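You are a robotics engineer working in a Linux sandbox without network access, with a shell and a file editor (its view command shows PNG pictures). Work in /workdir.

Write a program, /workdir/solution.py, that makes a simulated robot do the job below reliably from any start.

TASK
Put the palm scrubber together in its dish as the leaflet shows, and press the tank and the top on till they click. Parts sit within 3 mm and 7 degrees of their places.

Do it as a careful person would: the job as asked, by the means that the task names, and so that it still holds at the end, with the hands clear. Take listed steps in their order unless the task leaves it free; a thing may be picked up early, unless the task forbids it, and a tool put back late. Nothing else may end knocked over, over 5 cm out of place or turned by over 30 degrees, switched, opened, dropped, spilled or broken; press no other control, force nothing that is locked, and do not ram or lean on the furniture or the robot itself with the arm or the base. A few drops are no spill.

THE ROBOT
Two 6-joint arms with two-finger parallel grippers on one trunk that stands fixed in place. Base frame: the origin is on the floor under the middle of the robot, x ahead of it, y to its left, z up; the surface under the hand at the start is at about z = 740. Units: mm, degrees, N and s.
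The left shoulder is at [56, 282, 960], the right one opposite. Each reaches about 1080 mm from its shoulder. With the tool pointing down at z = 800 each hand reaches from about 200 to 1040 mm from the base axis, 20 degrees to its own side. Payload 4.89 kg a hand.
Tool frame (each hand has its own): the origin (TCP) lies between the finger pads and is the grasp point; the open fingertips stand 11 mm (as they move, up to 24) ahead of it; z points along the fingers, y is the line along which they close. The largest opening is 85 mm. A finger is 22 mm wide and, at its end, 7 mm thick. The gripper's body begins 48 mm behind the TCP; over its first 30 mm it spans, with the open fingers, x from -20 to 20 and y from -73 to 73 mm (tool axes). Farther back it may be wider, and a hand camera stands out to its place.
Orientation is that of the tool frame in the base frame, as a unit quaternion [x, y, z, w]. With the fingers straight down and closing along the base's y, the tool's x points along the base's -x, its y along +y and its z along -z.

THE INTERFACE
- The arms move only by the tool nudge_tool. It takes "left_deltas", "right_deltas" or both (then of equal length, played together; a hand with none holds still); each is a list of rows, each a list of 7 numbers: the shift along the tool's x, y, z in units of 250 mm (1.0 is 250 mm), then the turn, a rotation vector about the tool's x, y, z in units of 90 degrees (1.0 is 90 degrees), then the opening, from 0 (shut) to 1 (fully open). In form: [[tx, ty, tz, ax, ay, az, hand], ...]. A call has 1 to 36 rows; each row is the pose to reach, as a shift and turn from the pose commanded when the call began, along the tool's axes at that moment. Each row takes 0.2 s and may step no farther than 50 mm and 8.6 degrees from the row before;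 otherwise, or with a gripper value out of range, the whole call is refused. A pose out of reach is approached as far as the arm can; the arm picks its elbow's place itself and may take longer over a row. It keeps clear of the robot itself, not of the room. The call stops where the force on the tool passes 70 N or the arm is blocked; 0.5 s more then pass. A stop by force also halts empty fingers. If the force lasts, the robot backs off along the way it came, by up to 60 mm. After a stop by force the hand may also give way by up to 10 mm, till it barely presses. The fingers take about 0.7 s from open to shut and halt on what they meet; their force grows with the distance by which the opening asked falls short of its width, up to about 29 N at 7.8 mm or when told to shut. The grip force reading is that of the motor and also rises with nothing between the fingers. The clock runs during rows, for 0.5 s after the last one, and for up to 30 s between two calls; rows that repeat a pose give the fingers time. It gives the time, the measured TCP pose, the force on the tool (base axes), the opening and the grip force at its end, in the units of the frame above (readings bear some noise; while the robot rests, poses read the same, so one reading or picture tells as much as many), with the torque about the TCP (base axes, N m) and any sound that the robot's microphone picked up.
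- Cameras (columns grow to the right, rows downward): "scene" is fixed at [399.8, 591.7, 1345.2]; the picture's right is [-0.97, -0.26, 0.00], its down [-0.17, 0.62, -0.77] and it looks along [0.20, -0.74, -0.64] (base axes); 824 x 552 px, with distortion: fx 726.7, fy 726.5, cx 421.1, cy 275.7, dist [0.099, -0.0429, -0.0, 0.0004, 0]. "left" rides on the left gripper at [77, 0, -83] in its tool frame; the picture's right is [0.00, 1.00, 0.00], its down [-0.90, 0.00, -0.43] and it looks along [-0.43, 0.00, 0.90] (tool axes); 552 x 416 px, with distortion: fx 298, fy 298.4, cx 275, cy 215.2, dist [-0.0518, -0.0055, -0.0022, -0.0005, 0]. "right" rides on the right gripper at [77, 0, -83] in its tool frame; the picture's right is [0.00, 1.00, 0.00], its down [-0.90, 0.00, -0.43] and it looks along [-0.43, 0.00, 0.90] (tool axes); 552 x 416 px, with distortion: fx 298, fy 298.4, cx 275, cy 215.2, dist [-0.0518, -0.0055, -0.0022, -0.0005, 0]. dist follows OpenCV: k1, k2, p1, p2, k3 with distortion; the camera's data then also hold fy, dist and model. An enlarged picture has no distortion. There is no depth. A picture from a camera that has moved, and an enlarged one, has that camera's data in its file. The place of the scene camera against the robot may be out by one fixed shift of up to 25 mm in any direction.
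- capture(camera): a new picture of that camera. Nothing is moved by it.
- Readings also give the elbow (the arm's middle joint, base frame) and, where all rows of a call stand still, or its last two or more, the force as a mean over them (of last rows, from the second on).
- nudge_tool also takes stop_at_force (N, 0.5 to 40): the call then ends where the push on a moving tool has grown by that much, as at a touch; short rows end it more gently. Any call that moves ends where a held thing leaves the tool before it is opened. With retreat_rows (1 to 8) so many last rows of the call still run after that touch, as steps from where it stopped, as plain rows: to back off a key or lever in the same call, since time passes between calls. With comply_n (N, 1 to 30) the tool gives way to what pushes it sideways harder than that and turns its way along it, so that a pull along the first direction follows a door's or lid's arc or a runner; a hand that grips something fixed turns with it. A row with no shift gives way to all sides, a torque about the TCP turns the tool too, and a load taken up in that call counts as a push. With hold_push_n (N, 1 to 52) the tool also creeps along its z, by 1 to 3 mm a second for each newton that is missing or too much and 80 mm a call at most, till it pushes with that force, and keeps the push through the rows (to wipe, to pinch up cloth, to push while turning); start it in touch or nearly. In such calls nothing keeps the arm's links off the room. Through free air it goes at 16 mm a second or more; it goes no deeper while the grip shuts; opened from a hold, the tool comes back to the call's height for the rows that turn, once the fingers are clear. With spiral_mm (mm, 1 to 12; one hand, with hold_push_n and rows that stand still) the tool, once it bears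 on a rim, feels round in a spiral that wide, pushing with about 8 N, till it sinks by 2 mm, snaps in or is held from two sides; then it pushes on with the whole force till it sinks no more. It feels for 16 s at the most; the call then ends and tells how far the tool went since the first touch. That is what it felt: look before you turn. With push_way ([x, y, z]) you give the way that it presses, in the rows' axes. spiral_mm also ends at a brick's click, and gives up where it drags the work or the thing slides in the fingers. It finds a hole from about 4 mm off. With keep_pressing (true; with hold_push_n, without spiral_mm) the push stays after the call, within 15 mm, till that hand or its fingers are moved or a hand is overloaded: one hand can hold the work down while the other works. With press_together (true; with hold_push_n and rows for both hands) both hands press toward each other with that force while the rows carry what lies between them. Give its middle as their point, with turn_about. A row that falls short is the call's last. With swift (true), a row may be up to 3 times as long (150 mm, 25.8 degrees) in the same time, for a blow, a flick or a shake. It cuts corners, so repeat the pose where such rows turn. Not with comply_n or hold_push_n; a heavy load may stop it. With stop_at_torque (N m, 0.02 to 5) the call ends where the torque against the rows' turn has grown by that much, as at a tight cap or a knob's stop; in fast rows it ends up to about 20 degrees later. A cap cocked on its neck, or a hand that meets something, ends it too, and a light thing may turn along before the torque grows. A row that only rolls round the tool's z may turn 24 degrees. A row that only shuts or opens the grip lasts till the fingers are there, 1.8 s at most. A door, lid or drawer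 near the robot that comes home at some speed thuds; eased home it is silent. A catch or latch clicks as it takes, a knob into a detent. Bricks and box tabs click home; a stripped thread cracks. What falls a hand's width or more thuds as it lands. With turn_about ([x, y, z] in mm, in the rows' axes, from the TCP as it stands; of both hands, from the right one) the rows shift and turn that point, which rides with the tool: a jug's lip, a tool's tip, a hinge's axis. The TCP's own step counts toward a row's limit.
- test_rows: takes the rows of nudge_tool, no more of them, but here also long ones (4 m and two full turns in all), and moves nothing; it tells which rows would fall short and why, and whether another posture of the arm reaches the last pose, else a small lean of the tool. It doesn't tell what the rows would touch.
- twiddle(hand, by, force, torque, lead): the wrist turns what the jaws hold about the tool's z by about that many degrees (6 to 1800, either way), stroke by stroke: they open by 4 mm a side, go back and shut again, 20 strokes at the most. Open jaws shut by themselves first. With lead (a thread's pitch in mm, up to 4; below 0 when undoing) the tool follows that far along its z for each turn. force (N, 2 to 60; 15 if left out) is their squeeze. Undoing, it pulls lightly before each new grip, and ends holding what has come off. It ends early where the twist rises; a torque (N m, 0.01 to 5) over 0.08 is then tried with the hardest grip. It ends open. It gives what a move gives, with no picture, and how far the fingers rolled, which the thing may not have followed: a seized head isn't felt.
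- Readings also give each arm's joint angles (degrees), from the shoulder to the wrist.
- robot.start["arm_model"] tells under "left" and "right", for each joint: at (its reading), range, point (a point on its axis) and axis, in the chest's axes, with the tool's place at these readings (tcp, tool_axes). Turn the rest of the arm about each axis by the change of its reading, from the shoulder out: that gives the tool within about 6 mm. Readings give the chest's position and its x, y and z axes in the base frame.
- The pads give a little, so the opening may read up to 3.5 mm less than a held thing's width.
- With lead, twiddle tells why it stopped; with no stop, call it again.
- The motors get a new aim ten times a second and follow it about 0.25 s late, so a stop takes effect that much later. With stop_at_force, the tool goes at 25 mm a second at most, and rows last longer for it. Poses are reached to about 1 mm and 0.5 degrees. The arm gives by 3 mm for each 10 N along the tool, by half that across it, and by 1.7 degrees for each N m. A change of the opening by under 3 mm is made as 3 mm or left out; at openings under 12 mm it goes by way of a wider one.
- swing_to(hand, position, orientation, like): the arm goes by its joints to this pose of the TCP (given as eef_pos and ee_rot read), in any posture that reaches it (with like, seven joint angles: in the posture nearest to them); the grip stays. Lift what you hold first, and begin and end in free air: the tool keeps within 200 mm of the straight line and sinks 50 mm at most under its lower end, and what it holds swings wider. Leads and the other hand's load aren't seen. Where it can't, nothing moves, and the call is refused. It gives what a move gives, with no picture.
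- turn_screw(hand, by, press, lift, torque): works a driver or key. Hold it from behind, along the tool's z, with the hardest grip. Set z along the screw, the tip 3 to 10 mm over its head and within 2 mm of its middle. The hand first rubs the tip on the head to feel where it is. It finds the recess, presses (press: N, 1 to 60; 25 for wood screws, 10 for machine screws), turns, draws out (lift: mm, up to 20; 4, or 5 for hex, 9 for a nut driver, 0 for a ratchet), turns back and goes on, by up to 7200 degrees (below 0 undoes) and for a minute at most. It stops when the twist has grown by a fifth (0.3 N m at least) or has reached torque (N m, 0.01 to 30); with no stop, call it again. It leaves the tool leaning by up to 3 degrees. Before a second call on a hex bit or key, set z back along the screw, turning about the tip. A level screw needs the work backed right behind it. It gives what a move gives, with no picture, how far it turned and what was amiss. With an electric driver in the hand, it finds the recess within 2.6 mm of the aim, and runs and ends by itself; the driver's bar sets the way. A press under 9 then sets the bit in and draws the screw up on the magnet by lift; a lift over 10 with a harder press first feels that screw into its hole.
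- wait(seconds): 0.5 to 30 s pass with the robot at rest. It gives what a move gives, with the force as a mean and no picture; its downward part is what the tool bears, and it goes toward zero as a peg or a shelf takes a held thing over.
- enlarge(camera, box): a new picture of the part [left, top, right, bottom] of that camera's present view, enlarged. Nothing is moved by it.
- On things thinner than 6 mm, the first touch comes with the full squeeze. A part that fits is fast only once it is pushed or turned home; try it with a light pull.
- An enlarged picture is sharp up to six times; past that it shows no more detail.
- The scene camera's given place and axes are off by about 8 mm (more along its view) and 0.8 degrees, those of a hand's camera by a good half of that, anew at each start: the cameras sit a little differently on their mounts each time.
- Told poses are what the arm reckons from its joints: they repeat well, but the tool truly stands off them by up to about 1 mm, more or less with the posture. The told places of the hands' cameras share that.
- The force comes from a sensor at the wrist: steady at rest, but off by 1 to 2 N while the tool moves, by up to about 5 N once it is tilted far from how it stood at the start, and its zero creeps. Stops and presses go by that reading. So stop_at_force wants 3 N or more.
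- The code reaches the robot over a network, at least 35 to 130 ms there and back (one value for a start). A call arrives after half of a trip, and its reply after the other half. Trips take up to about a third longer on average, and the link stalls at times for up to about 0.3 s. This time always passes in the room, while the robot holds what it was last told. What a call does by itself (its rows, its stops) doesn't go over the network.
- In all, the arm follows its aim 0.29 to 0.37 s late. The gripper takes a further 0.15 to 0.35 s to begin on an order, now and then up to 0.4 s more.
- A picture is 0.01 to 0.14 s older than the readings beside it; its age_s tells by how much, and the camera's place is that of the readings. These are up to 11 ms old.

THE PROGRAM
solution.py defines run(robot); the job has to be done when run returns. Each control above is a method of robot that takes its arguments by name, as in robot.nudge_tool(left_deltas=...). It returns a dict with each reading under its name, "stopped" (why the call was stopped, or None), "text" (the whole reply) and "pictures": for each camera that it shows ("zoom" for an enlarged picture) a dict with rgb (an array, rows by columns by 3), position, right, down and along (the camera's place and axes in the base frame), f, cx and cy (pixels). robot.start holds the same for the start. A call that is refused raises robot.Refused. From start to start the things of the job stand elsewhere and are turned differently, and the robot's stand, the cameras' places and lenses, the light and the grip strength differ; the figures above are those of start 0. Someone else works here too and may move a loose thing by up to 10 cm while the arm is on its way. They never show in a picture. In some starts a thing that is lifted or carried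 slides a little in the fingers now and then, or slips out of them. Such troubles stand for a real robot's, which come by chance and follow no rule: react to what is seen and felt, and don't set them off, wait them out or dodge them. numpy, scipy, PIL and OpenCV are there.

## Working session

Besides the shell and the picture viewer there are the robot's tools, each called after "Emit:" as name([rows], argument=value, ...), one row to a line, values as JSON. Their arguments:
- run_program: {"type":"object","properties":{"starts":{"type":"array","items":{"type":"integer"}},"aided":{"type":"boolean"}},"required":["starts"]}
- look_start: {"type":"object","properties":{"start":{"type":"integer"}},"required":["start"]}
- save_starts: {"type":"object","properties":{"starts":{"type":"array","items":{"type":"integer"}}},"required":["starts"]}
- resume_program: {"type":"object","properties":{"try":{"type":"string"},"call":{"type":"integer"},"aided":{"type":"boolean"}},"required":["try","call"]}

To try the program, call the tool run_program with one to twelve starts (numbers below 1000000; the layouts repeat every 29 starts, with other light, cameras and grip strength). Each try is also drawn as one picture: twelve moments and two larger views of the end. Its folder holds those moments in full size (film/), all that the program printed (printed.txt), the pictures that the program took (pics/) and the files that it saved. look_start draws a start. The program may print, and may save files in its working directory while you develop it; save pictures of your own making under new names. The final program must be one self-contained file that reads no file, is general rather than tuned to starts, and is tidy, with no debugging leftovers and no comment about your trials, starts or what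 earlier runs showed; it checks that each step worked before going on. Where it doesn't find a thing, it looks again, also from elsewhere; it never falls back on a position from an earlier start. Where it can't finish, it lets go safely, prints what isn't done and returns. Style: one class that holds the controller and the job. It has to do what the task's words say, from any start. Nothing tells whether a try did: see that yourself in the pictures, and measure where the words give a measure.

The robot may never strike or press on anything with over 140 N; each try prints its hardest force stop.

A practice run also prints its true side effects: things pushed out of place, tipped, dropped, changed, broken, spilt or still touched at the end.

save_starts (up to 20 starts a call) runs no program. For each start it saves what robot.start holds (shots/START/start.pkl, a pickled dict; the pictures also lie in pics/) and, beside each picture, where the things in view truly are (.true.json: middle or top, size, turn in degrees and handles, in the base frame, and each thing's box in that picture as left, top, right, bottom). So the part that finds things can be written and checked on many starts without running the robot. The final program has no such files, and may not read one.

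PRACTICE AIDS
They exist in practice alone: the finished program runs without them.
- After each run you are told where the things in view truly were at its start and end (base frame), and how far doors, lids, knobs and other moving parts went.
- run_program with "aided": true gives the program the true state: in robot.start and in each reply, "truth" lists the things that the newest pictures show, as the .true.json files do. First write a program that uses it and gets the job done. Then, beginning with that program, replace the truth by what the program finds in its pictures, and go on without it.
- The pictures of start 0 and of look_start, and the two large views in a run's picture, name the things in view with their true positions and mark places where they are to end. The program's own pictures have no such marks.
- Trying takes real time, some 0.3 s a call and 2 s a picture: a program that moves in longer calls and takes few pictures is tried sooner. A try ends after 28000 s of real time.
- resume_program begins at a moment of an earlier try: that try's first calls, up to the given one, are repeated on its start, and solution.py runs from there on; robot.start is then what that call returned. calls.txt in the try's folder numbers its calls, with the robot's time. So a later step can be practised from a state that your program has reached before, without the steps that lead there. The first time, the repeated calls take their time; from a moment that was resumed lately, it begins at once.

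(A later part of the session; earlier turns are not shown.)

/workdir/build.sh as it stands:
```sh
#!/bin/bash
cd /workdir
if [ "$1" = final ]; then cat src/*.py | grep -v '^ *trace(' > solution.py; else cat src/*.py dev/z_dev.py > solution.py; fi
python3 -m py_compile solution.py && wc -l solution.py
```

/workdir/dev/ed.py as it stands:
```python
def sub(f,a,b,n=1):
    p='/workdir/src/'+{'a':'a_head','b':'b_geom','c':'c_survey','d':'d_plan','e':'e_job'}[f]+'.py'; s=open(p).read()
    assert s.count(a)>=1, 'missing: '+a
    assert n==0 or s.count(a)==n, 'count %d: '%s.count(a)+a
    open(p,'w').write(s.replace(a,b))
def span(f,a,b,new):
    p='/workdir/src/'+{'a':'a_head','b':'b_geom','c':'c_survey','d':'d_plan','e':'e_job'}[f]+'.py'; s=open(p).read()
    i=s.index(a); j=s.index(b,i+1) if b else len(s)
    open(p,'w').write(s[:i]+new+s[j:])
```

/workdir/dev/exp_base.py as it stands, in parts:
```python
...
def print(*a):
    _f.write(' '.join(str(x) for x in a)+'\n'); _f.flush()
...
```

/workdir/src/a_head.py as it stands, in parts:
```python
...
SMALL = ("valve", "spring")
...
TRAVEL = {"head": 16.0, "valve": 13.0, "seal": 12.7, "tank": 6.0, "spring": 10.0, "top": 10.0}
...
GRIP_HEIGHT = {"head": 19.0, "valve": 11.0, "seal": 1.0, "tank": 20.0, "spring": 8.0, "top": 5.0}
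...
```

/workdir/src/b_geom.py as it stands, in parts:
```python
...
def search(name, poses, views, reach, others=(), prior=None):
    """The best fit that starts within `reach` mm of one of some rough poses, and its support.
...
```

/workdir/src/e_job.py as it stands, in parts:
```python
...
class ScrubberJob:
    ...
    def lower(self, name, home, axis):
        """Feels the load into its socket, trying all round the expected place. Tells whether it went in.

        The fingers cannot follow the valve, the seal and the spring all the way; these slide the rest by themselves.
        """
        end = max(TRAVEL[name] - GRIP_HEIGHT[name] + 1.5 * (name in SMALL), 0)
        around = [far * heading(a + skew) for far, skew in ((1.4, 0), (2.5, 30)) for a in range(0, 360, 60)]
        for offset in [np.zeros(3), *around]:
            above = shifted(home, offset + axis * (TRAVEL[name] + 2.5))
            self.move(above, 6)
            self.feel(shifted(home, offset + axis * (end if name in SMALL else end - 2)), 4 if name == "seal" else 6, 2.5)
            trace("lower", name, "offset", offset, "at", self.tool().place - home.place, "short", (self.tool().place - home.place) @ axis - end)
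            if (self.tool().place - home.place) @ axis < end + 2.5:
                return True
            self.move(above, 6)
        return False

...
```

```bash
cd /workdir && cat > dev/bias.py <<'EOF'
import re,glob,sys,numpy as np,collections
np.set_printoptions(precision=2,suppress=True)
D=collections.defaultdict(list)
for f in sorted(glob.glob('/workdir/runs/%s/out.txt'%sys.argv[1])):
    last={}
    for l in open(f):
        m=re.search(r' (socket|load|inspect) (\w+) ([\d.]+) .*?ERR \[([^]]*)\]',l)
        if m: last[m[1]]=np.array(m[4].split()+[m[3]],float)
        if m and m[1]=='inspect': D['inspect',m[2]].append(last['inspect'])
        m=re.search(r' lower (\w+) offset \[0. 0. 0.\]',l)
        if m: D['socket',m[1]].append(last['socket']); D['load',m[1]].append(last['load']); D['rel',m[1]].append(last['socket']-last['load'])
for k in sorted(D): a=np.array(D[k]); print(*k,len(a),a.mean(0),a.std(0)[:3],'min %.2f'%a[:,3].min())
EOF
python3 dev/bias.py '0[12][2678]*'; for r in 46 47; do ./lg 022_start$r 'SETB|lower|set down|press' 120; done
```

```text
inspect dish 108 [0.08 0.14 0.9  0.85] [0.73 0.64 0.49] min 0.60
inspect head 31 [1.72 0.15 1.21 0.91] [9.05 1.21 3.49] min 0.04
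inspect seal 38 [-1.46  1.69  0.53  0.92] [6.5  6.09 1.41] min 0.14
inspect spring 42 [-0.39 -1.83  0.37  0.76] [ 4.78 11.01  0.74] min 0.02
inspect tank 33 [-1.22  0.    1.42  0.84] [9.74 0.79 5.75] min 0.12
inspect top 35 [ 0.09 -0.07 -1.75  0.84] [0.83 0.58 3.35] min 0.57
inspect valve 35 [0.52 1.27 0.16 0.85] [14.39  5.29  1.91] min 0.00
load head 14 [0.16 0.34 0.59 0.87] [0.68 0.8  0.61] min 0.78
load seal 14 [ 0.35  0.02 -0.04  0.91] [0.81 0.73 1.31] min 0.54
load spring 14 [ 0.47 -0.1  -0.12  0.87] [1.16 0.52 0.8 ] min 0.83
load tank 14 [ 0.34 -0.15  0.42  0.91] [0.93 0.57 0.5 ] min 0.87
load top 14 [ 0.44 -0.13  0.01  0.88] [0.86 0.7  0.44] min 0.75
load valve 14 [0.41 0.18 0.31 0.93] [0.71 0.71 0.64] min 0.76
rel head 14 [ 0.08 -0.03  0.56  0.  ] [0.52 0.55 0.47] min -0.09
rel seal 14 [-0.31  0.01  0.73 -0.07] [0.67 0.45 1.23] min -0.22
rel spring 14 [-0.39 -0.18  0.58  0.01] [0.56 0.62 0.75] min -0.05
rel tank 14 [ 0.04  0.11  0.46 -0.  ] [0.55 0.34 0.57] min -0.10
rel top 14 [-0.24  0.01  0.4  -0.02] [0.4  0.43 0.36] min -0.10
rel valve 14 [-0.34 -0.11  0.29  0.  ] [0.59 0.5  0.72] min -0.09
socket head 14 [0.24 0.31 1.15 0.87] [0.56 0.65 0.4 ] min 0.83
socket seal 14 [0.04 0.03 0.69 0.84] [0.62 0.65 0.35] min 0.78
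socket spring 14 [ 0.09 -0.28  0.46  0.88] [0.82 0.95 0.31] min 0.83
socket tank 14 [ 0.37 -0.04  0.88  0.91] [0.76 0.49 0.43] min 0.81
socket top 14 [ 0.19 -0.11  0.41  0.86] [0.83 0.7  0.47] min 0.81
socket valve 14 [0.08 0.06 0.6  0.93] [0.69 0.6  0.39] min 0.88
 97 c59 s56 SETBACK head it has slid in the fingers
 107 c65 s58 set down head 4.71 [ 1.1 -0.7 0.6]
 117 c75 s60 SETBACK head it has moved
 163 c105 s86 lower head offset [0. 0. 0.] at [0.15 0.36 0.59] short 0.59
 192 c128 s95 lower valve offset [0. 0. 0.] at [-0.18 0.03 3.43] short -0.07
 220 c151 s105 lower seal offset [0. 0. 0.] at [ 0.87 -0.25 10.69] short -1.01
 250 c173 s114 lower tank offset [0. 0. 0.] at [0.17 0.02 0.85] short 0.85
 299 c198 s123 set down spring 5.95 [-0.4 -0.7 1.8]
 343 c220 s129 set down spring 2.73 [-1.1 -2. 1.3]
 372 c240 s135 lower spring offset [0. 0. 0.] at [0.44 0.03 3.05] short -0.45
 409 c263 s145 lower top offset [0. 0. 0.] at [0.2 0.28 3.15] short -1.85
 93 c60 s54 lower head offset [0. 0. 0.] at [ 0.11 0.2 -0.37] short -0.37
 120 c83 s63 lower valve offset [0. 0. 0.] at [-0.19 -0.2 3.42] short -0.08
 148 c106 s73 lower seal offset [0. 0. 0.] at [-0.13 -0.05 11.26] short -0.44
 215 c147 s89 set down tank 3.98 [-0.3 -0.2 0.5]
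 240 c162 s92 SETBACK tank it slipped out of the fingers
 283 c190 s109 lower tank offset [0. 0. 0.] at [-0.03 -0.52 0.28] short 0.28
 310 c205 s114 SETBACK spring it has moved
 354 c235 s129 lower spring offset [0. 0. 0.] at [-0.06 0.29 3.44] short -0.06
 393 c258 s139 lower top offset [0. 0. 0.] at [ 0.06 -0.01 3.24] short -1.76
```

```bash
cd /workdir && for r in runs/018_start3[013489] runs/022*; do echo -n "${r#runs/} "; grep -E ' state ' $r/out.txt | sed -E 's/ +/ /g; s/^ //' | awk '$6<4{printf "%s %s %s| ", $5,$6,$7}'; echo; done; ./lg 022_start46 'load head|grip head' 200; ./lg 022_start47 'tank' 200 | sed -n '8,22p'
```

```text
018_start30 head 0.32 -0.18| valve 0.48 0.17| seal 1.24 0.02| tank 1.38 -0.57| spring 1.85 -0.63| top 1.55 -0.78| 
018_start31 head 0.16 -0.45| valve 0.21 -0.25| seal 1.99 -0.53| tank 1.62 -0.75| spring 1.45 -0.15| top 1.79 -1.03| 
018_start33 head 0.12 -0.07| valve 0.54 0.11| seal 0.80 -0.02| tank 1.33 -0.35| spring 1.39 -0.32| top 1.48 -0.94| 
018_start34 head 0.60 -0.29| valve 1.36 -0.16| seal 1.14 -0.22| tank 1.18 -0.29| spring 1.10 -0.18| top 1.48 -0.53| 
018_start38 head 0.60 -0.23| valve 0.98 0.09| seal 0.71 -0.04| tank 1.03 -0.03| spring 1.26 0.87| top 0.93 -0.54| 
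018_start39 head 0.43 -0.06| valve 1.35 0.16| seal 0.82 0.17| tank 0.64 -0.29| spring 0.35 -0.54| top 0.89 -0.74| 
022_start46 head 1.19 -0.42| valve 0.96 -0.12| seal 0.81 -0.54| tank 1.35 0.23| spring 1.84 0.03| top 1.61 -0.33| 
022_start47 head 0.16 -0.18| valve 0.33 -0.03| seal 0.26 -0.14| tank 0.91 -0.26| spring 0.97 0.39| top 1.28 -0.58| 
 92 c54 s53 grip head 53.50 [ 0.44 0.26 -0.36] [-0.3 -0.6 0.3]
 97 c59 s56 load head 0.71 [-0.36 -0.76 -0.02] 0.06 ERR [ 0.6 0.2 -0.1] tilt 0.2/1 at [734, 110, 830] loose 0.88 [ 0.4 -0.85 -1.29] 1.21
 103 c63 s58 load head 0.88 [ 0.07 0.05 -0.01] 0.13 ERR [-0.6 -0.1 1.3] tilt 0.4/1 at [682, 242, 797] loose 0.87 [-0.02 0.22 0.25] 0.98
 153 c97 s83 grip head 53.50 [-0.21 -0.04 0.3 ] [ 0.1 -0.4 0.5]
 158 c102 s86 load head 0.86 [ 0.2 -0.8 0.01] 0.57 ERR [-0.6 0.3 1.4] tilt 0.6/0 at [735, 109, 829] loose 0.90 [ 0.22 -0.77 0.19] 0.81
 227 c155 s90 state tank 118.59 -40.87 91.09 set()
 227 c155 s90 grasp tank stand right ([-18.39 0. 30.29] [ 0.77 0. -0.64] 0.00) 63.50 roll 20.64 [ 0.66 0. -0.75] (15.78 22.15)
 239 c161 s92 grip tank 49.60 [ 0.11 -0.43 0.28] [ 1.1 -0.9 2.1]
 240 c162 s92 SETBACK tank it slipped out of the fingers
 247 c167 s93 inspect tank 0.12 ERR [-56.1 1.1 33.8] tilt 18.3/0 at [743, -42, 779]
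 266 c178 s104 inspect tank 0.88 ERR [2. 0.9 0.8] tilt 0.0/0 at [743, -42, 779]
 266 c178 s104 state tank 168.83 -39.53 0.02 set()
 266 c178 s104 grasp tank mount right ([ 0. 0. 41.3] [ 0. 0. -1.] 0.00) 63.50 roll 4.17 [-0. -0. -1.] (23.98 48.49)
 275 c183 s106 grip tank 50.00 [ 0.16 -0.92 -0.32] [0.1 0.2 0.1]
 278 c187 s109 load tank 0.92 [-0.23 0.07 -0.01] 0.28 ERR [1.9 0.5 0.3] tilt 0.4/0 at [628, 50, 869] loose 0.93 [-0.13 0.06 -0.27] 0.29
 283 c190 s109 lower tank offset [0. 0. 0.] at [-0.03 -0.52 0.28] short 0.28
 294 c198 s112 inspect tank 0.81 ERR [1.7 0.8 0.3] tilt 0.2/0 at [591, 27, 819]
 294 c198 s112 state tank 0.91 -0.26 0.25 {'tank'}
 301 c202 s113 state spring 199.00 -81.64 0.15 {'tank'}
 333 c222 s124 state spring 162.15 -81.50 0.33 {'tank'}
```

```bash
cd /workdir && python3 - <<'EOF'
exec(open('dev/ed.py').read())
sub('e','''        end = max(TRAVEL[name] - GRIP_HEIGHT[name] + 1.5 * (name in SMALL), 0)
''','''        end = TRAVEL[name] - GRIP_HEIGHT[name] + 1.5 * (name in SMALL) if name in (*SMALL, "seal") else 0
''')
EOF
./build.sh; rm -rf /tmp/src_v3; cp -r src /tmp/src_v3
```

```text
1431 solution.py
```

Emit:
run_program(starts=[36,40,41,49,50,51,52,54], aided=true)

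```text
start 36: the program ran to its end; ended at 415 s after 287 calls; force stops 0; side effects: none; picture: runs/023_start36/film.png
truly, at the start (base frame, mm): scrubber dish middle [607.0, -82.0, 764.0], turned -87.0 degrees; bristle head middle [711.0, 91.0, 768.0], turned -172.0 degrees; soap valve middle [633.0, 51.0, 764.0], turned 111.0 degrees; tank seal middle [593.0, -228.0, 756.0], turned 58.0 degrees; pump spring middle [673.0, -162.0, 763.0], turned 28.0 degrees; soap tank middle [718.0, -70.0, 775.0], turned -61.0 degrees; pump top middle [679.0, -253.0, 768.0], turned 146.0 degrees; cloth tray middle [705.0, -480.0, 760.0], turned -90.0 degrees; tray divider middle [675.0, -317.0, 766.0], turned 0.0 degrees; striped glass cloth middle [597.0, 255.0, 750.0], its own corners [[701.0, 356.0, 745.0], [540.0, 382.0, 741.0], [504.0, 141.0, 741.0], [692.0, 142.0, 743.0]], 55% lying open; checked tea towel middle [807.0, 252.0, 754.0], its own corners [[854.0, 288.0, 748.0], [751.0, 364.0, 726.0], [704.0, 135.0, 748.0], [917.0, 158.0, 741.0]], 37% lying open; lemon curd jar middle [585.0, -710.0, 766.0], turned -90.0 degrees; shortbread box middle [705.0, -710.0, 756.0], turned 3.0 degrees; small grey board middle [607.0, -82.0, 747.0], turned -87.0 degrees
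truly, at the end (base frame, mm): scrubber dish middle [608.0, -82.0, 764.0], turned -87.0 degrees; bristle head middle [609.0, -81.0, 779.0], turned -137.0 degrees; soap valve middle [609.0, -82.0, 797.0], turned 94.0 degrees; tank seal middle [609.0, -82.0, 789.0], turned 55.0 degrees; pump spring middle [609.0, -81.0, 845.0], turned 30.0 degrees; soap tank middle [609.0, -81.0, 819.0], turned -62.0 degrees; pump top middle [609.0, -81.0, 850.0], turned 116.0 degrees; lemon curd jar middle [585.0, -710.0, 766.0], turned -90.0 degrees; cloth tray middle [705.0, -480.0, 760.0], turned -90.0 degrees; striped glass cloth middle [597.0, 255.0, 750.0], its own corners [[701.0, 356.0, 745.0], [540.0, 382.0, 741.0], [504.0, 141.0, 741.0], [692.0, 142.0, 743.0]], 55% lying open; tray divider middle [675.0, -317.0, 766.0], turned 0.0 degrees; plum jam jar middle [575.0, -805.0, 766.0], turned -90.0 degrees; shortbread box middle [705.0, -710.0, 756.0], turned 3.0 degrees
The scrubber is put together; the tank and the top have clicked.

start 40: the program ran to its end; ended at 375 s after 265 calls; force stops 0; side effects: none; picture: runs/023_start40/film.png
truly, at the start (base frame, mm): scrubber dish middle [666.0, -144.0, 764.0], turned 60.0 degrees; bristle head middle [643.0, 126.0, 773.0], turned -95.0 degrees; soap valve middle [486.0, 69.0, 747.0], turned 86.0 degrees; tank seal middle [563.0, 125.0, 756.0], turned -93.0 degrees; pump spring middle [509.0, -48.0, 763.0], turned -38.0 degrees; soap tank middle [705.0, -33.0, 774.0], turned 163.0 degrees; pump top middle [493.0, -131.0, 768.0], turned 57.0 degrees; tray divider middle [575.0, -267.0, 766.0], turned 0.0 degrees; striped glass cloth middle [498.0, 305.0, 750.0], its own corners [[601.0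, 406.0, 745.0], [440.0, 432.0, 741.0], [404.0, 191.0, 741.0], [592.0, 191.0, 743.0]], 55% lying open; checked tea towel middle [707.0, 301.0, 754.0], its own corners [[754.0, 337.0, 748.0], [651.0, 414.0, 726.0], [605.0, 185.0, 748.0], [817.0, 207.0, 741.0]], 37% lying open; small grey board middle [591.0, -36.0, 747.0], turned -93.0 degrees; cloth tray middle [605.0, -430.0, 760.0], turned -90.0 degrees; scrubber leaflet middle [853.0, -70.0, 874.0], turned -89.0 degrees
truly, at the end (base frame, mm): scrubber dish middle [653.0, -139.0, 764.0], turned 61.0 degrees; bristle head middle [654.0, -139.0, 779.0], turned -109.0 degrees; soap valve middle [654.0, -138.0, 797.0], turned 29.0 degrees; tank seal middle [654.0, -139.0, 789.0], turned -110.0 degrees; pump spring middle [654.0, -139.0, 845.0], turned -59.0 degrees; soap tank middle [654.0, -139.0, 819.0], turned 163.0 degrees; pump top middle [654.0, -139.0, 850.0], turned 56.0 degrees; lemon curd jar middle [485.0, -660.0, 766.0], turned -90.0 degrees; cloth tray middle [605.0, -430.0, 760.0], turned -90.0 degrees; striped glass cloth middle [498.0, 305.0, 750.0], its own corners [[601.0, 406.0, 745.0], [440.0, 432.0, 741.0], [404.0, 191.0, 741.0], [592.0, 191.0, 743.0]], 55% lying open; shortbread box middle [605.0, -660.0, 756.0], turned 3.0 degrees; plum jam jar middle [475.0, -755.0, 766.0], turned -90.0 degrees; tray divider middle [575.0, -267.0, 766.0], turned 0.0 degrees; fudge box middle [590.0, -750.0, 755.0], turned -4.0 degrees; checked tea towel middle [707.0, 301.0, 754.0], its own corners [[754.0, 337.0, 748.0], [651.0, 414.0, 726.0], [605.0, 185.0, 748.0], [817.0, 207.0, 741.0]], 37% lying open
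The scrubber is put together; the tank and the top have clicked.

start 41: the program ran to its end; ended at 380 s after 260 calls; force stops 0; side effects: none; picture: runs/023_start41/film.png
truly, at the start (base frame, mm): scrubber dish middle [595.0, 69.0, 764.0], turned -127.0 degrees; bristle head middle [803.0, 221.0, 767.0], turned 18.0 degrees; soap valve middle [743.0, 29.0, 764.0], turned -168.0 degrees; tank seal middle [792.0, 16.0, 754.0], turned -179.0 degrees; pump spring middle [712.0, 173.0, 763.0], turned -72.0 degrees; soap tank middle [635.0, -100.0, 779.0], turned 29.0 degrees; pump top middle [728.0, -97.0, 768.0], turned 79.0 degrees; tray divider middle [675.0, -167.0, 766.0], turned 0.0 degrees; cloth tray middle [705.0, -330.0, 760.0], turned -90.0 degrees; striped glass cloth middle [598.0, 405.0, 750.0], its own corners [[701.0, 506.0, 745.0], [540.0, 532.0, 741.0], [504.0, 291.0, 741.0], [692.0, 291.0, 743.0]], 55% lying open; lemon curd jar middle [585.0, -560.0, 766.0], turned -90.0 degrees; checked tea towel middle [807.0, 401.0, 754.0], its own corners [[854.0, 437.0, 748.0], [751.0, 514.0, 726.0], [705.0, 285.0, 748.0], [917.0, 307.0, 741.0]], 37% lying open; small grey board middle [689.0, 73.0, 747.0], turned -88.0 degrees; shortbread box middle [705.0, -560.0, 756.0], turned 3.0 degrees
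truly, at the end (base frame, mm): scrubber dish middle [621.0, 69.0, 764.0], turned -127.0 degrees; bristle head middle [622.0, 69.0, 779.0], turned 17.0 degrees; soap valve middle [622.0, 69.0, 797.0], turned -163.0 degrees; tank seal middle [623.0, 69.0, 789.0], turned 174.0 degrees; pump spring middle [622.0, 69.0, 845.0], turned -70.0 degrees; soap tank middle [622.0, 69.0, 819.0], turned 42.0 degrees; pump top middle [622.0, 69.0, 850.0], turned 80.0 degrees; lemon curd jar middle [585.0, -560.0, 766.0], turned -90.0 degrees; striped glass cloth middle [598.0, 405.0, 750.0], its own corners [[701.0, 506.0, 745.0], [540.0, 532.0, 741.0], [504.0, 291.0, 741.0], [692.0, 291.0, 743.0]], 55% lying open; plum jam jar middle [575.0, -655.0, 766.0], turned -90.0 degrees; shortbread box middle [705.0, -560.0, 756.0], turned 3.0 degrees; fudge box middle [690.0, -650.0, 755.0], turned -4.0 degrees; cloth tray middle [705.0, -330.0, 760.0], turned -90.0 degrees; brown carton left bottom flap middle [600.0, -805.0, 748.0], turned to 0.0 degrees (shut 90.0, open 0.0); brown carton front bottom flap middle [596.0, -830.0, 742.0], turned to 0.0 degrees (shut 90.0, open 0.0)
truly, parts that move: brown carton left bottom flap turns from 90 (shut) to 0 (open) degrees: 0 at the start, 0 to 0 on the way, 0 at the end; brown carton front bottom flap turns from 90 (shut) to 0 (open) degrees: 0 at the start, 0 to 0 on the way, 0 at the end
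The scrubber is put together; the tank and the top have clicked.

start 49: the program ran to its end; ended at 366 s after 253 calls; force stops 0; side effects: none; picture: runs/023_start49/film.png
truly, at the start (base frame, mm): scrubber dish middle [595.0, -80.0, 764.0], turned -90.0 degrees; bristle head middle [670.0, 57.0, 773.0], turned 90.0 degrees; soap valve middle [482.0, 0.0, 747.0], turned -90.0 degrees; tank seal middle [560.0, 80.0, 756.0], turned -90.0 degrees; pump spring middle [490.0, 103.0, 751.0], turned -76.0 degrees; soap tank middle [667.0, -256.0, 779.0], turned 179.0 degrees; pump top middle [535.0, -256.0, 768.0], turned 163.0 degrees; tray divider middle [575.0, -317.0, 766.0], turned 0.0 degrees; cloth tray middle [605.0, -480.0, 760.0], turned -90.0 degrees; striped glass cloth middle [497.0, 255.0, 750.0], its own corners [[601.0, 356.0, 745.0], [440.0, 382.0, 741.0], [404.0, 141.0, 741.0], [592.0, 142.0, 743.0]], 55% lying open; scrubber leaflet middle [829.0, -94.0, 874.0], turned -88.0 degrees; small grey board middle [595.0, -80.0, 747.0], turned -90.0 degrees; checked tea towel middle [707.0, 252.0, 754.0], its own corners [[754.0, 288.0, 748.0], [651.0, 364.0, 726.0], [604.0, 135.0, 748.0], [817.0, 158.0, 741.0]], 37% lying open
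truly, at the end (base frame, mm): scrubber dish middle [595.0, -80.0, 764.0], turned -90.0 degrees; bristle head middle [597.0, -79.0, 779.0], turned 74.0 degrees; soap valve middle [597.0, -79.0, 797.0], turned -77.0 degrees; tank seal middle [597.0, -79.0, 789.0], turned -107.0 degrees; pump spring middle [597.0, -79.0, 845.0], turned -87.0 degrees; soap tank middle [597.0, -79.0, 819.0], turned 164.0 degrees; pump top middle [597.0, -79.0, 850.0], turned 116.0 degrees; cloth tray middle [605.0, -480.0, 760.0], turned -90.0 degrees; lemon curd jar middle [485.0, -710.0, 766.0], turned -90.0 degrees; tray divider middle [575.0, -317.0, 766.0], turned 0.0 degrees; striped glass cloth middle [497.0, 255.0, 750.0], its own corners [[601.0, 356.0, 745.0], [440.0, 382.0, 741.0], [404.0, 141.0, 741.0], [592.0, 142.0, 743.0]], 55% lying open; shortbread box middle [605.0, -710.0, 756.0], turned 3.0 degrees; plum jam jar middle [475.0, -805.0, 766.0], turned -90.0 degrees; fudge box middle [590.0, -800.0, 755.0], turned -4.0 degrees; checked tea towel middle [707.0, 252.0, 754.0], its own corners [[754.0, 288.0, 748.0], [651.0, 364.0, 726.0], [604.0, 135.0, 748.0], [817.0, 158.0, 741.0]], 37% lying open
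The scrubber is put together; the tank and the top have clicked.

start 50: the program ran to its end; ended at 575 s after 465 calls; force stops 0; side effects: none; picture: runs/023_start50/film.png
truly, at the start (base frame, mm): scrubber dish middle [741.0, 19.0, 764.0], turned -93.0 degrees; bristle head middle [864.0, 139.0, 768.0], turned -172.0 degrees; soap valve middle [638.0, 32.0, 752.0], turned -70.0 degrees; tank seal middle [699.0, 155.0, 756.0], turned -26.0 degrees; pump spring middle [646.0, -128.0, 763.0], turned -117.0 degrees; soap tank middle [819.0, -138.0, 779.0], turned -2.0 degrees; pump top middle [831.0, -51.0, 768.0], turned 109.0 degrees; striped glass cloth middle [647.0, 355.0, 750.0], its own corners [[751.0, 456.0, 745.0], [590.0, 482.0, 741.0], [554.0, 241.0, 741.0], [741.0, 242.0, 743.0]], 55% lying open; cloth tray middle [755.0, -380.0, 760.0], turned -90.0 degrees; tray divider middle [725.0, -217.0, 766.0], turned 0.0 degrees; lemon curd jar middle [635.0, -610.0, 766.0], turned -90.0 degrees; checked tea towel middle [857.0, 352.0, 754.0], its own corners [[904.0, 388.0, 748.0], [801.0, 464.0, 726.0], [754.0, 235.0, 748.0], [967.0, 258.0, 741.0]], 37% lying open; small grey board middle [741.0, 19.0, 747.0], turned -93.0 degrees; shortbread box middle [755.0, -610.0, 756.0], turned 3.0 degrees
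truly, at the end (base frame, mm): scrubber dish middle [741.0, 19.0, 764.0], turned -93.0 degrees; bristle head middle [741.0, 20.0, 779.0], turned -165.0 degrees; soap valve middle [741.0, 21.0, 797.0], turned -70.0 degrees; tank seal middle [741.0, 21.0, 789.0], turned 21.0 degrees; pump spring middle [183.0, -116.0, 56.0], turned -27.0 degrees; soap tank middle [741.0, 20.0, 819.0], turned 14.0 degrees; pump top middle [831.0, -51.0, 768.0], turned 109.0 degrees; small grey board middle [741.0, 19.0, 747.0], turned -93.0 degrees; scrubber leaflet middle [1014.0, 16.0, 874.0], turned -92.0 degrees; checked tea towel middle [857.0, 352.0, 754.0], its own corners [[904.0, 388.0, 748.0], [801.0, 464.0, 726.0], [754.0, 235.0, 748.0], [967.0, 258.0, 741.0]], 37% lying open; striped glass cloth middle [647.0, 355.0, 750.0], its own corners [[751.0, 456.0, 745.0], [590.0, 482.0, 741.0], [554.0, 241.0, 741.0], [741.0, 242.0, 743.0]], 55% lying open; tray divider middle [725.0, -217.0, 766.0], turned 0.0 degrees
occurred:

Traceback (most recent call last):
  File "solution.py", line 1429, in run
    try: ScrubberJob(_Robot(robot)).run()
         ~~~~~~~~~~~~~~~~~~~~~~~~~~~~~~^^
  File "solution.py", line 1366, in run
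    self.mount(name)
    ~~~~~~~~~~^^^^^^
  File "solution.py", line 1355, in mount
    trace("SETBACK", name, setback)
    ~~~~~^^^^^^^^^^^^^^^^^^^^^^^^^^
  File "solution.py", line 1395, in trace
    if len(_now) > 2 + _MOST: _out.write("ABORT %s\n" % (a,)); raise KeyError("abort")
                                                               ^^^^^^^^^^^^^^^^^^^^^^^
KeyError: 'abort'

start 51: the program ran to its end; ended at 276 s after 197 calls; force stops 0; side effects: none; picture: runs/023_start51/film.png
truly, at the start (base frame, mm): scrubber dish middle [670.0, -22.0, 764.0], turned -9.0 degrees; bristle head middle [790.0, 24.0, 773.0], turned -90.0 degrees; soap valve middle [662.0, -102.0, 764.0], turned 41.0 degrees; tank seal middle [685.0, 79.0, 756.0], turned -114.0 degrees; pump spring middle [838.0, -104.0, 763.0], turned 142.0 degrees; soap tank middle [812.0, -198.0, 779.0], turned -173.0 degrees; pump top middle [689.0, -262.0, 768.0], turned 13.0 degrees; striped glass cloth middle [648.0, 255.0, 750.0], its own corners [[751.0, 356.0, 745.0], [590.0, 382.0, 741.0], [554.0, 141.0, 741.0], [742.0, 141.0, 743.0]], 55% lying open; small grey board middle [754.0, -81.0, 747.0], turned -90.0 degrees; tray divider middle [725.0, -317.0, 766.0], turned 0.0 degrees; cloth tray middle [755.0, -480.0, 760.0], turned -90.0 degrees; checked tea towel middle [857.0, 251.0, 754.0], its own corners [[904.0, 287.0, 748.0], [801.0, 364.0, 726.0], [755.0, 135.0, 748.0], [967.0, 157.0, 741.0]], 37% lying open
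truly, at the end (base frame, mm): scrubber dish middle [688.0, -22.0, 764.0], turned -10.0 degrees; bristle head middle [689.0, -22.0, 779.0], turned -89.0 degrees; soap valve middle [690.0, -22.0, 797.0], turned 45.0 degrees; tank seal middle [690.0, -22.0, 789.0], turned -112.0 degrees; soap tank middle [689.0, -22.0, 819.0], turned -157.0 degrees; pump top middle [689.0, -22.0, 850.0], turned -34.0 degrees; striped glass cloth middle [648.0, 255.0, 750.0], its own corners [[751.0, 356.0, 745.0], [590.0, 382.0, 741.0], [554.0, 141.0, 741.0], [742.0, 141.0, 743.0]], 55% lying open; cloth tray middle [755.0, -480.0, 760.0], turned -90.0 degrees; tray divider middle [725.0, -317.0, 766.0], turned 0.0 degrees; plum jam jar middle [625.0, -805.0, 766.0], turned -90.0 degrees
The scrubber is put together; the tank and the top have clicked.

start 52: the program ran to its end; ended at 353 s after 243 calls; force stops 0; side effects: none; picture: runs/023_start52/film.png
truly, at the start (base frame, mm): scrubber dish middle [648.0, 106.0, 764.0], turned -155.0 degrees; bristle head middle [768.0, 138.0, 773.0], turned 160.0 degrees; soap valve middle [658.0, -165.0, 764.0], turned 176.0 degrees; tank seal middle [596.0, -1.0, 754.0], turned -59.0 degrees; pump spring middle [714.0, -123.0, 763.0], turned 13.0 degrees; soap tank middle [835.0, -119.0, 766.0], turned -88.0 degrees; pump top middle [720.0, -202.0, 768.0], turned -113.0 degrees; striped glass cloth middle [598.0, 305.0, 750.0], its own corners [[701.0, 406.0, 745.0], [540.0, 432.0, 741.0], [504.0, 191.0, 741.0], [692.0, 191.0, 743.0]], 55% lying open; checked tea towel middle [807.0, 301.0, 754.0], its own corners [[854.0, 337.0, 748.0], [751.0, 414.0, 726.0], [705.0, 185.0, 748.0], [917.0, 207.0,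 741.0]], 37% lying open; small grey board middle [696.0, -27.0, 747.0], turned -89.0 degrees; tray divider middle [675.0, -267.0, 766.0], turned 0.0 degrees; cloth tray middle [705.0, -430.0, 760.0], turned -90.0 degrees; scrubber leaflet middle [960.0, -26.0, 874.0], turned -92.0 degrees
truly, at the end (base frame, mm): scrubber dish middle [649.0, 106.0, 764.0], turned -155.0 degrees; bristle head middle [649.0, 107.0, 779.0], turned -170.0 degrees; soap valve middle [649.0, 107.0, 797.0], turned -171.0 degrees; tank seal middle [649.0, 107.0, 789.0], turned -58.0 degrees; pump spring middle [649.0, 107.0, 845.0], turned 27.0 degrees; soap tank middle [649.0, 107.0, 819.0], turned 111.0 degrees; pump top middle [649.0, 107.0, 850.0], turned -128.0 degrees; lemon curd jar middle [585.0, -660.0, 766.0], turned -90.0 degrees; striped glass cloth middle [598.0, 305.0, 750.0], its own corners [[701.0, 406.0, 745.0], [540.0, 432.0, 741.0], [504.0, 191.0, 741.0], [692.0, 191.0, 743.0]], 55% lying open; plum jam jar middle [575.0, -755.0, 766.0], turned -90.0 degrees; cloth tray middle [705.0, -430.0, 760.0], turned -90.0 degrees; shortbread box middle [705.0, -660.0, 756.0], turned 3.0 degrees; tray divider middle [675.0, -267.0, 766.0], turned 0.0 degrees; fudge box middle [690.0, -750.0, 755.0], turned -4.0 degrees
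The scrubber is put together; the tank and the top have clicked.

start 54: the program ran to its end; ended at 257 s after 188 calls; force stops 0; side effects: none; picture: runs/023_start54/film.png
truly, at the start (base frame, mm): scrubber dish middle [595.0, -94.0, 764.0], turned -89.0 degrees; bristle head middle [707.0, 59.0, 768.0], turned 88.0 degrees; soap valve middle [697.0, -52.0, 752.0], turned 57.0 degrees; tank seal middle [592.0, 62.0, 756.0], turned 46.0 degrees; pump spring middle [498.0, 74.0, 763.0], turned -6.0 degrees; soap tank middle [591.0, -191.0, 779.0], turned 29.0 degrees; pump top middle [484.0, -129.0, 763.0], turned 102.0 degrees; tray divider middle [575.0, -317.0, 766.0], turned 0.0 degrees; striped glass cloth middle [498.0, 255.0, 750.0], its own corners [[601.0, 356.0, 745.0], [440.0, 382.0, 741.0], [404.0, 141.0, 741.0], [592.0, 141.0, 743.0]], 55% lying open; checked tea towel middle [707.0, 251.0, 754.0], its own corners [[754.0, 287.0, 748.0], [651.0, 364.0, 726.0], [605.0, 135.0, 748.0], [817.0, 157.0, 741.0]], 37% lying open; cloth tray middle [605.0, -480.0, 760.0], turned -90.0 degrees; small grey board middle [595.0, -94.0, 747.0], turned -89.0 degrees; scrubber leaflet middle [841.0, -121.0, 874.0], turned -90.0 degrees
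truly, at the end (base frame, mm): scrubber dish middle [596.0, -94.0, 764.0], turned -89.0 degrees; bristle head middle [597.0, -94.0, 779.0], turned 73.0 degrees; soap valve middle [597.0, -93.0, 797.0], turned 53.0 degrees; tank seal middle [598.0, -93.0, 789.0], turned 30.0 degrees; pump spring middle [597.0, -94.0, 845.0], turned -23.0 degrees; soap tank middle [597.0, -94.0, 819.0], turned 13.0 degrees; pump top middle [597.0, -94.0, 850.0], turned 102.0 degrees; cloth tray middle [605.0, -480.0, 760.0], turned -90.0 degrees; lemon curd jar middle [485.0, -710.0, 766.0], turned -90.0 degrees; tray divider middle [575.0, -317.0, 766.0], turned 0.0 degrees; striped glass cloth middle [498.0, 255.0, 750.0], its own corners [[601.0, 356.0, 745.0], [440.0, 382.0, 741.0], [404.0, 141.0, 741.0], [592.0, 141.0, 743.0]], 55% lying open; shortbread box middle [605.0, -710.0, 756.0], turned 3.0 degrees; plum jam jar middle [475.0, -805.0, 766.0], turned -90.0 degrees; fudge box middle [590.0, -800.0, 755.0], turned -4.0 degrees; checked tea towel middle [707.0, 251.0, 754.0], its own corners [[754.0, 287.0, 748.0], [651.0, 364.0, 726.0], [605.0, 135.0, 748.0], [817.0, 157.0, 741.0]], 37% lying open
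The scrubber is put together; the tank and the top have clicked.
```

```bash
cd /workdir && ls && ls runs | tail -20 && ./lg 023_start50 'spring|SETB' 220 | tail -60
```

```text
__pycache__
build.sh
dev
lg
mont.py
pics
runs
shots
solution.py
src
start0
tab.py
019_start36
019_start40
019_start41
019_start42
019_start43
019_start46
019_start47
019_start48
020_start46
021_start43
022_start46
022_start47
023_start36
023_start40
023_start41
023_start49
023_start50
023_start51
023_start52
023_start54
 225 c162 s110 inspect spring 0.91 ERR [-0.3 -1.9 0.4] tilt 0.8/0 at [646, -128, 763]
 225 c162 s110 state spring 175.22 -81.55 0.77 {'tank'}
 225 c162 s110 grasp spring mount right ([ 0. 0. 32.51] [ 0. 0. -1.] 0.00) 34.00 roll -0.45 [-0.01 -0. -1. ] (9.35 38.09)
 237 c168 s112 grip spring 19.60 [ 0.71 -0.33 -0.24] [ 0.9 -0.2 -0.2]
 239 c169 s112 SETBACK spring it slipped out of the fingers
 243 c174 s114 inspect spring 0.17 ERR [459.6 -17.3 713.3] tilt 75.6/90 at [183, -116, 56]
 278 c206 s149 inspect spring 0.35 ERR [560.1 134.1 781.3] tilt 0.0/90 at [183, -116, 56]
 278 c206 s149 SETBACK spring it is not to be seen
 289 c211 s153 inspect spring 0.38 ERR [559.4 134.5 774.1] tilt 0.0/90 at [183, -116, 56]
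 323 c243 s189 inspect spring 0.34 ERR [558.8 135.5 780.1] tilt 0.0/90 at [183, -116, 56]
 323 c243 s189 SETBACK spring it is not to be seen
 333 c248 s193 inspect spring 0.38 ERR [559.8 134.5 773.7] tilt 0.0/90 at [183, -116, 56]
 365 c280 s228 inspect spring 0.40 ERR [560.4 134.8 772.8] tilt 0.0/90 at [183, -116, 56]
 365 c280 s228 SETBACK spring it is not to be seen
 374 c285 s232 inspect spring 0.42 ERR [560.4 134.7 772.8] tilt 0.0/90 at [183, -116, 56]
 406 c317 s267 inspect spring 0.34 ERR [558. 134.1 779.7] tilt 0.0/90 at [183, -116, 56]
 406 c317 s267 SETBACK spring it is not to be seen
 415 c322 s271 inspect spring 0.34 ERR [558.4 134. 780.3] tilt 0.0/90 at [183, -116, 56]
 448 c354 s306 inspect spring 0.35 ERR [559.2 135.6 780.4] tilt 0.0/90 at [183, -116, 56]
 448 c354 s306 SETBACK spring it is not to be seen
 458 c359 s310 inspect spring 0.33 ERR [558.3 134. 783.5] tilt 0.0/90 at [183, -116, 56]
 490 c391 s345 inspect spring 0.42 ERR [560.3 134.2 773. ] tilt 0.0/90 at [183, -116, 56]
 490 c391 s345 SETBACK spring it is not to be seen
 500 c396 s349 inspect spring 0.40 ERR [560.4 134.7 773.3] tilt 0.0/90 at [183, -116, 56]
 532 c428 s383 inspect spring 0.33 ERR [558.4 134. 783.3] tilt 0.0/90 at [183, -116, 56]
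 532 c428 s383 SETBACK spring it is not to be seen
 540 c433 s387 inspect spring 0.43 ERR [560. 134.7 773.4] tilt 0.0/90 at [183, -116, 56]
 575 c465 s421 inspect spring 0.42 ERR [559.7 134.9 773.1] tilt 0.0/90 at [183, -116, 56]
ABORT ('SETBACK', 'spring', Setback('it is not to be seen'))
 trace("SETBACK", name, setback)
```

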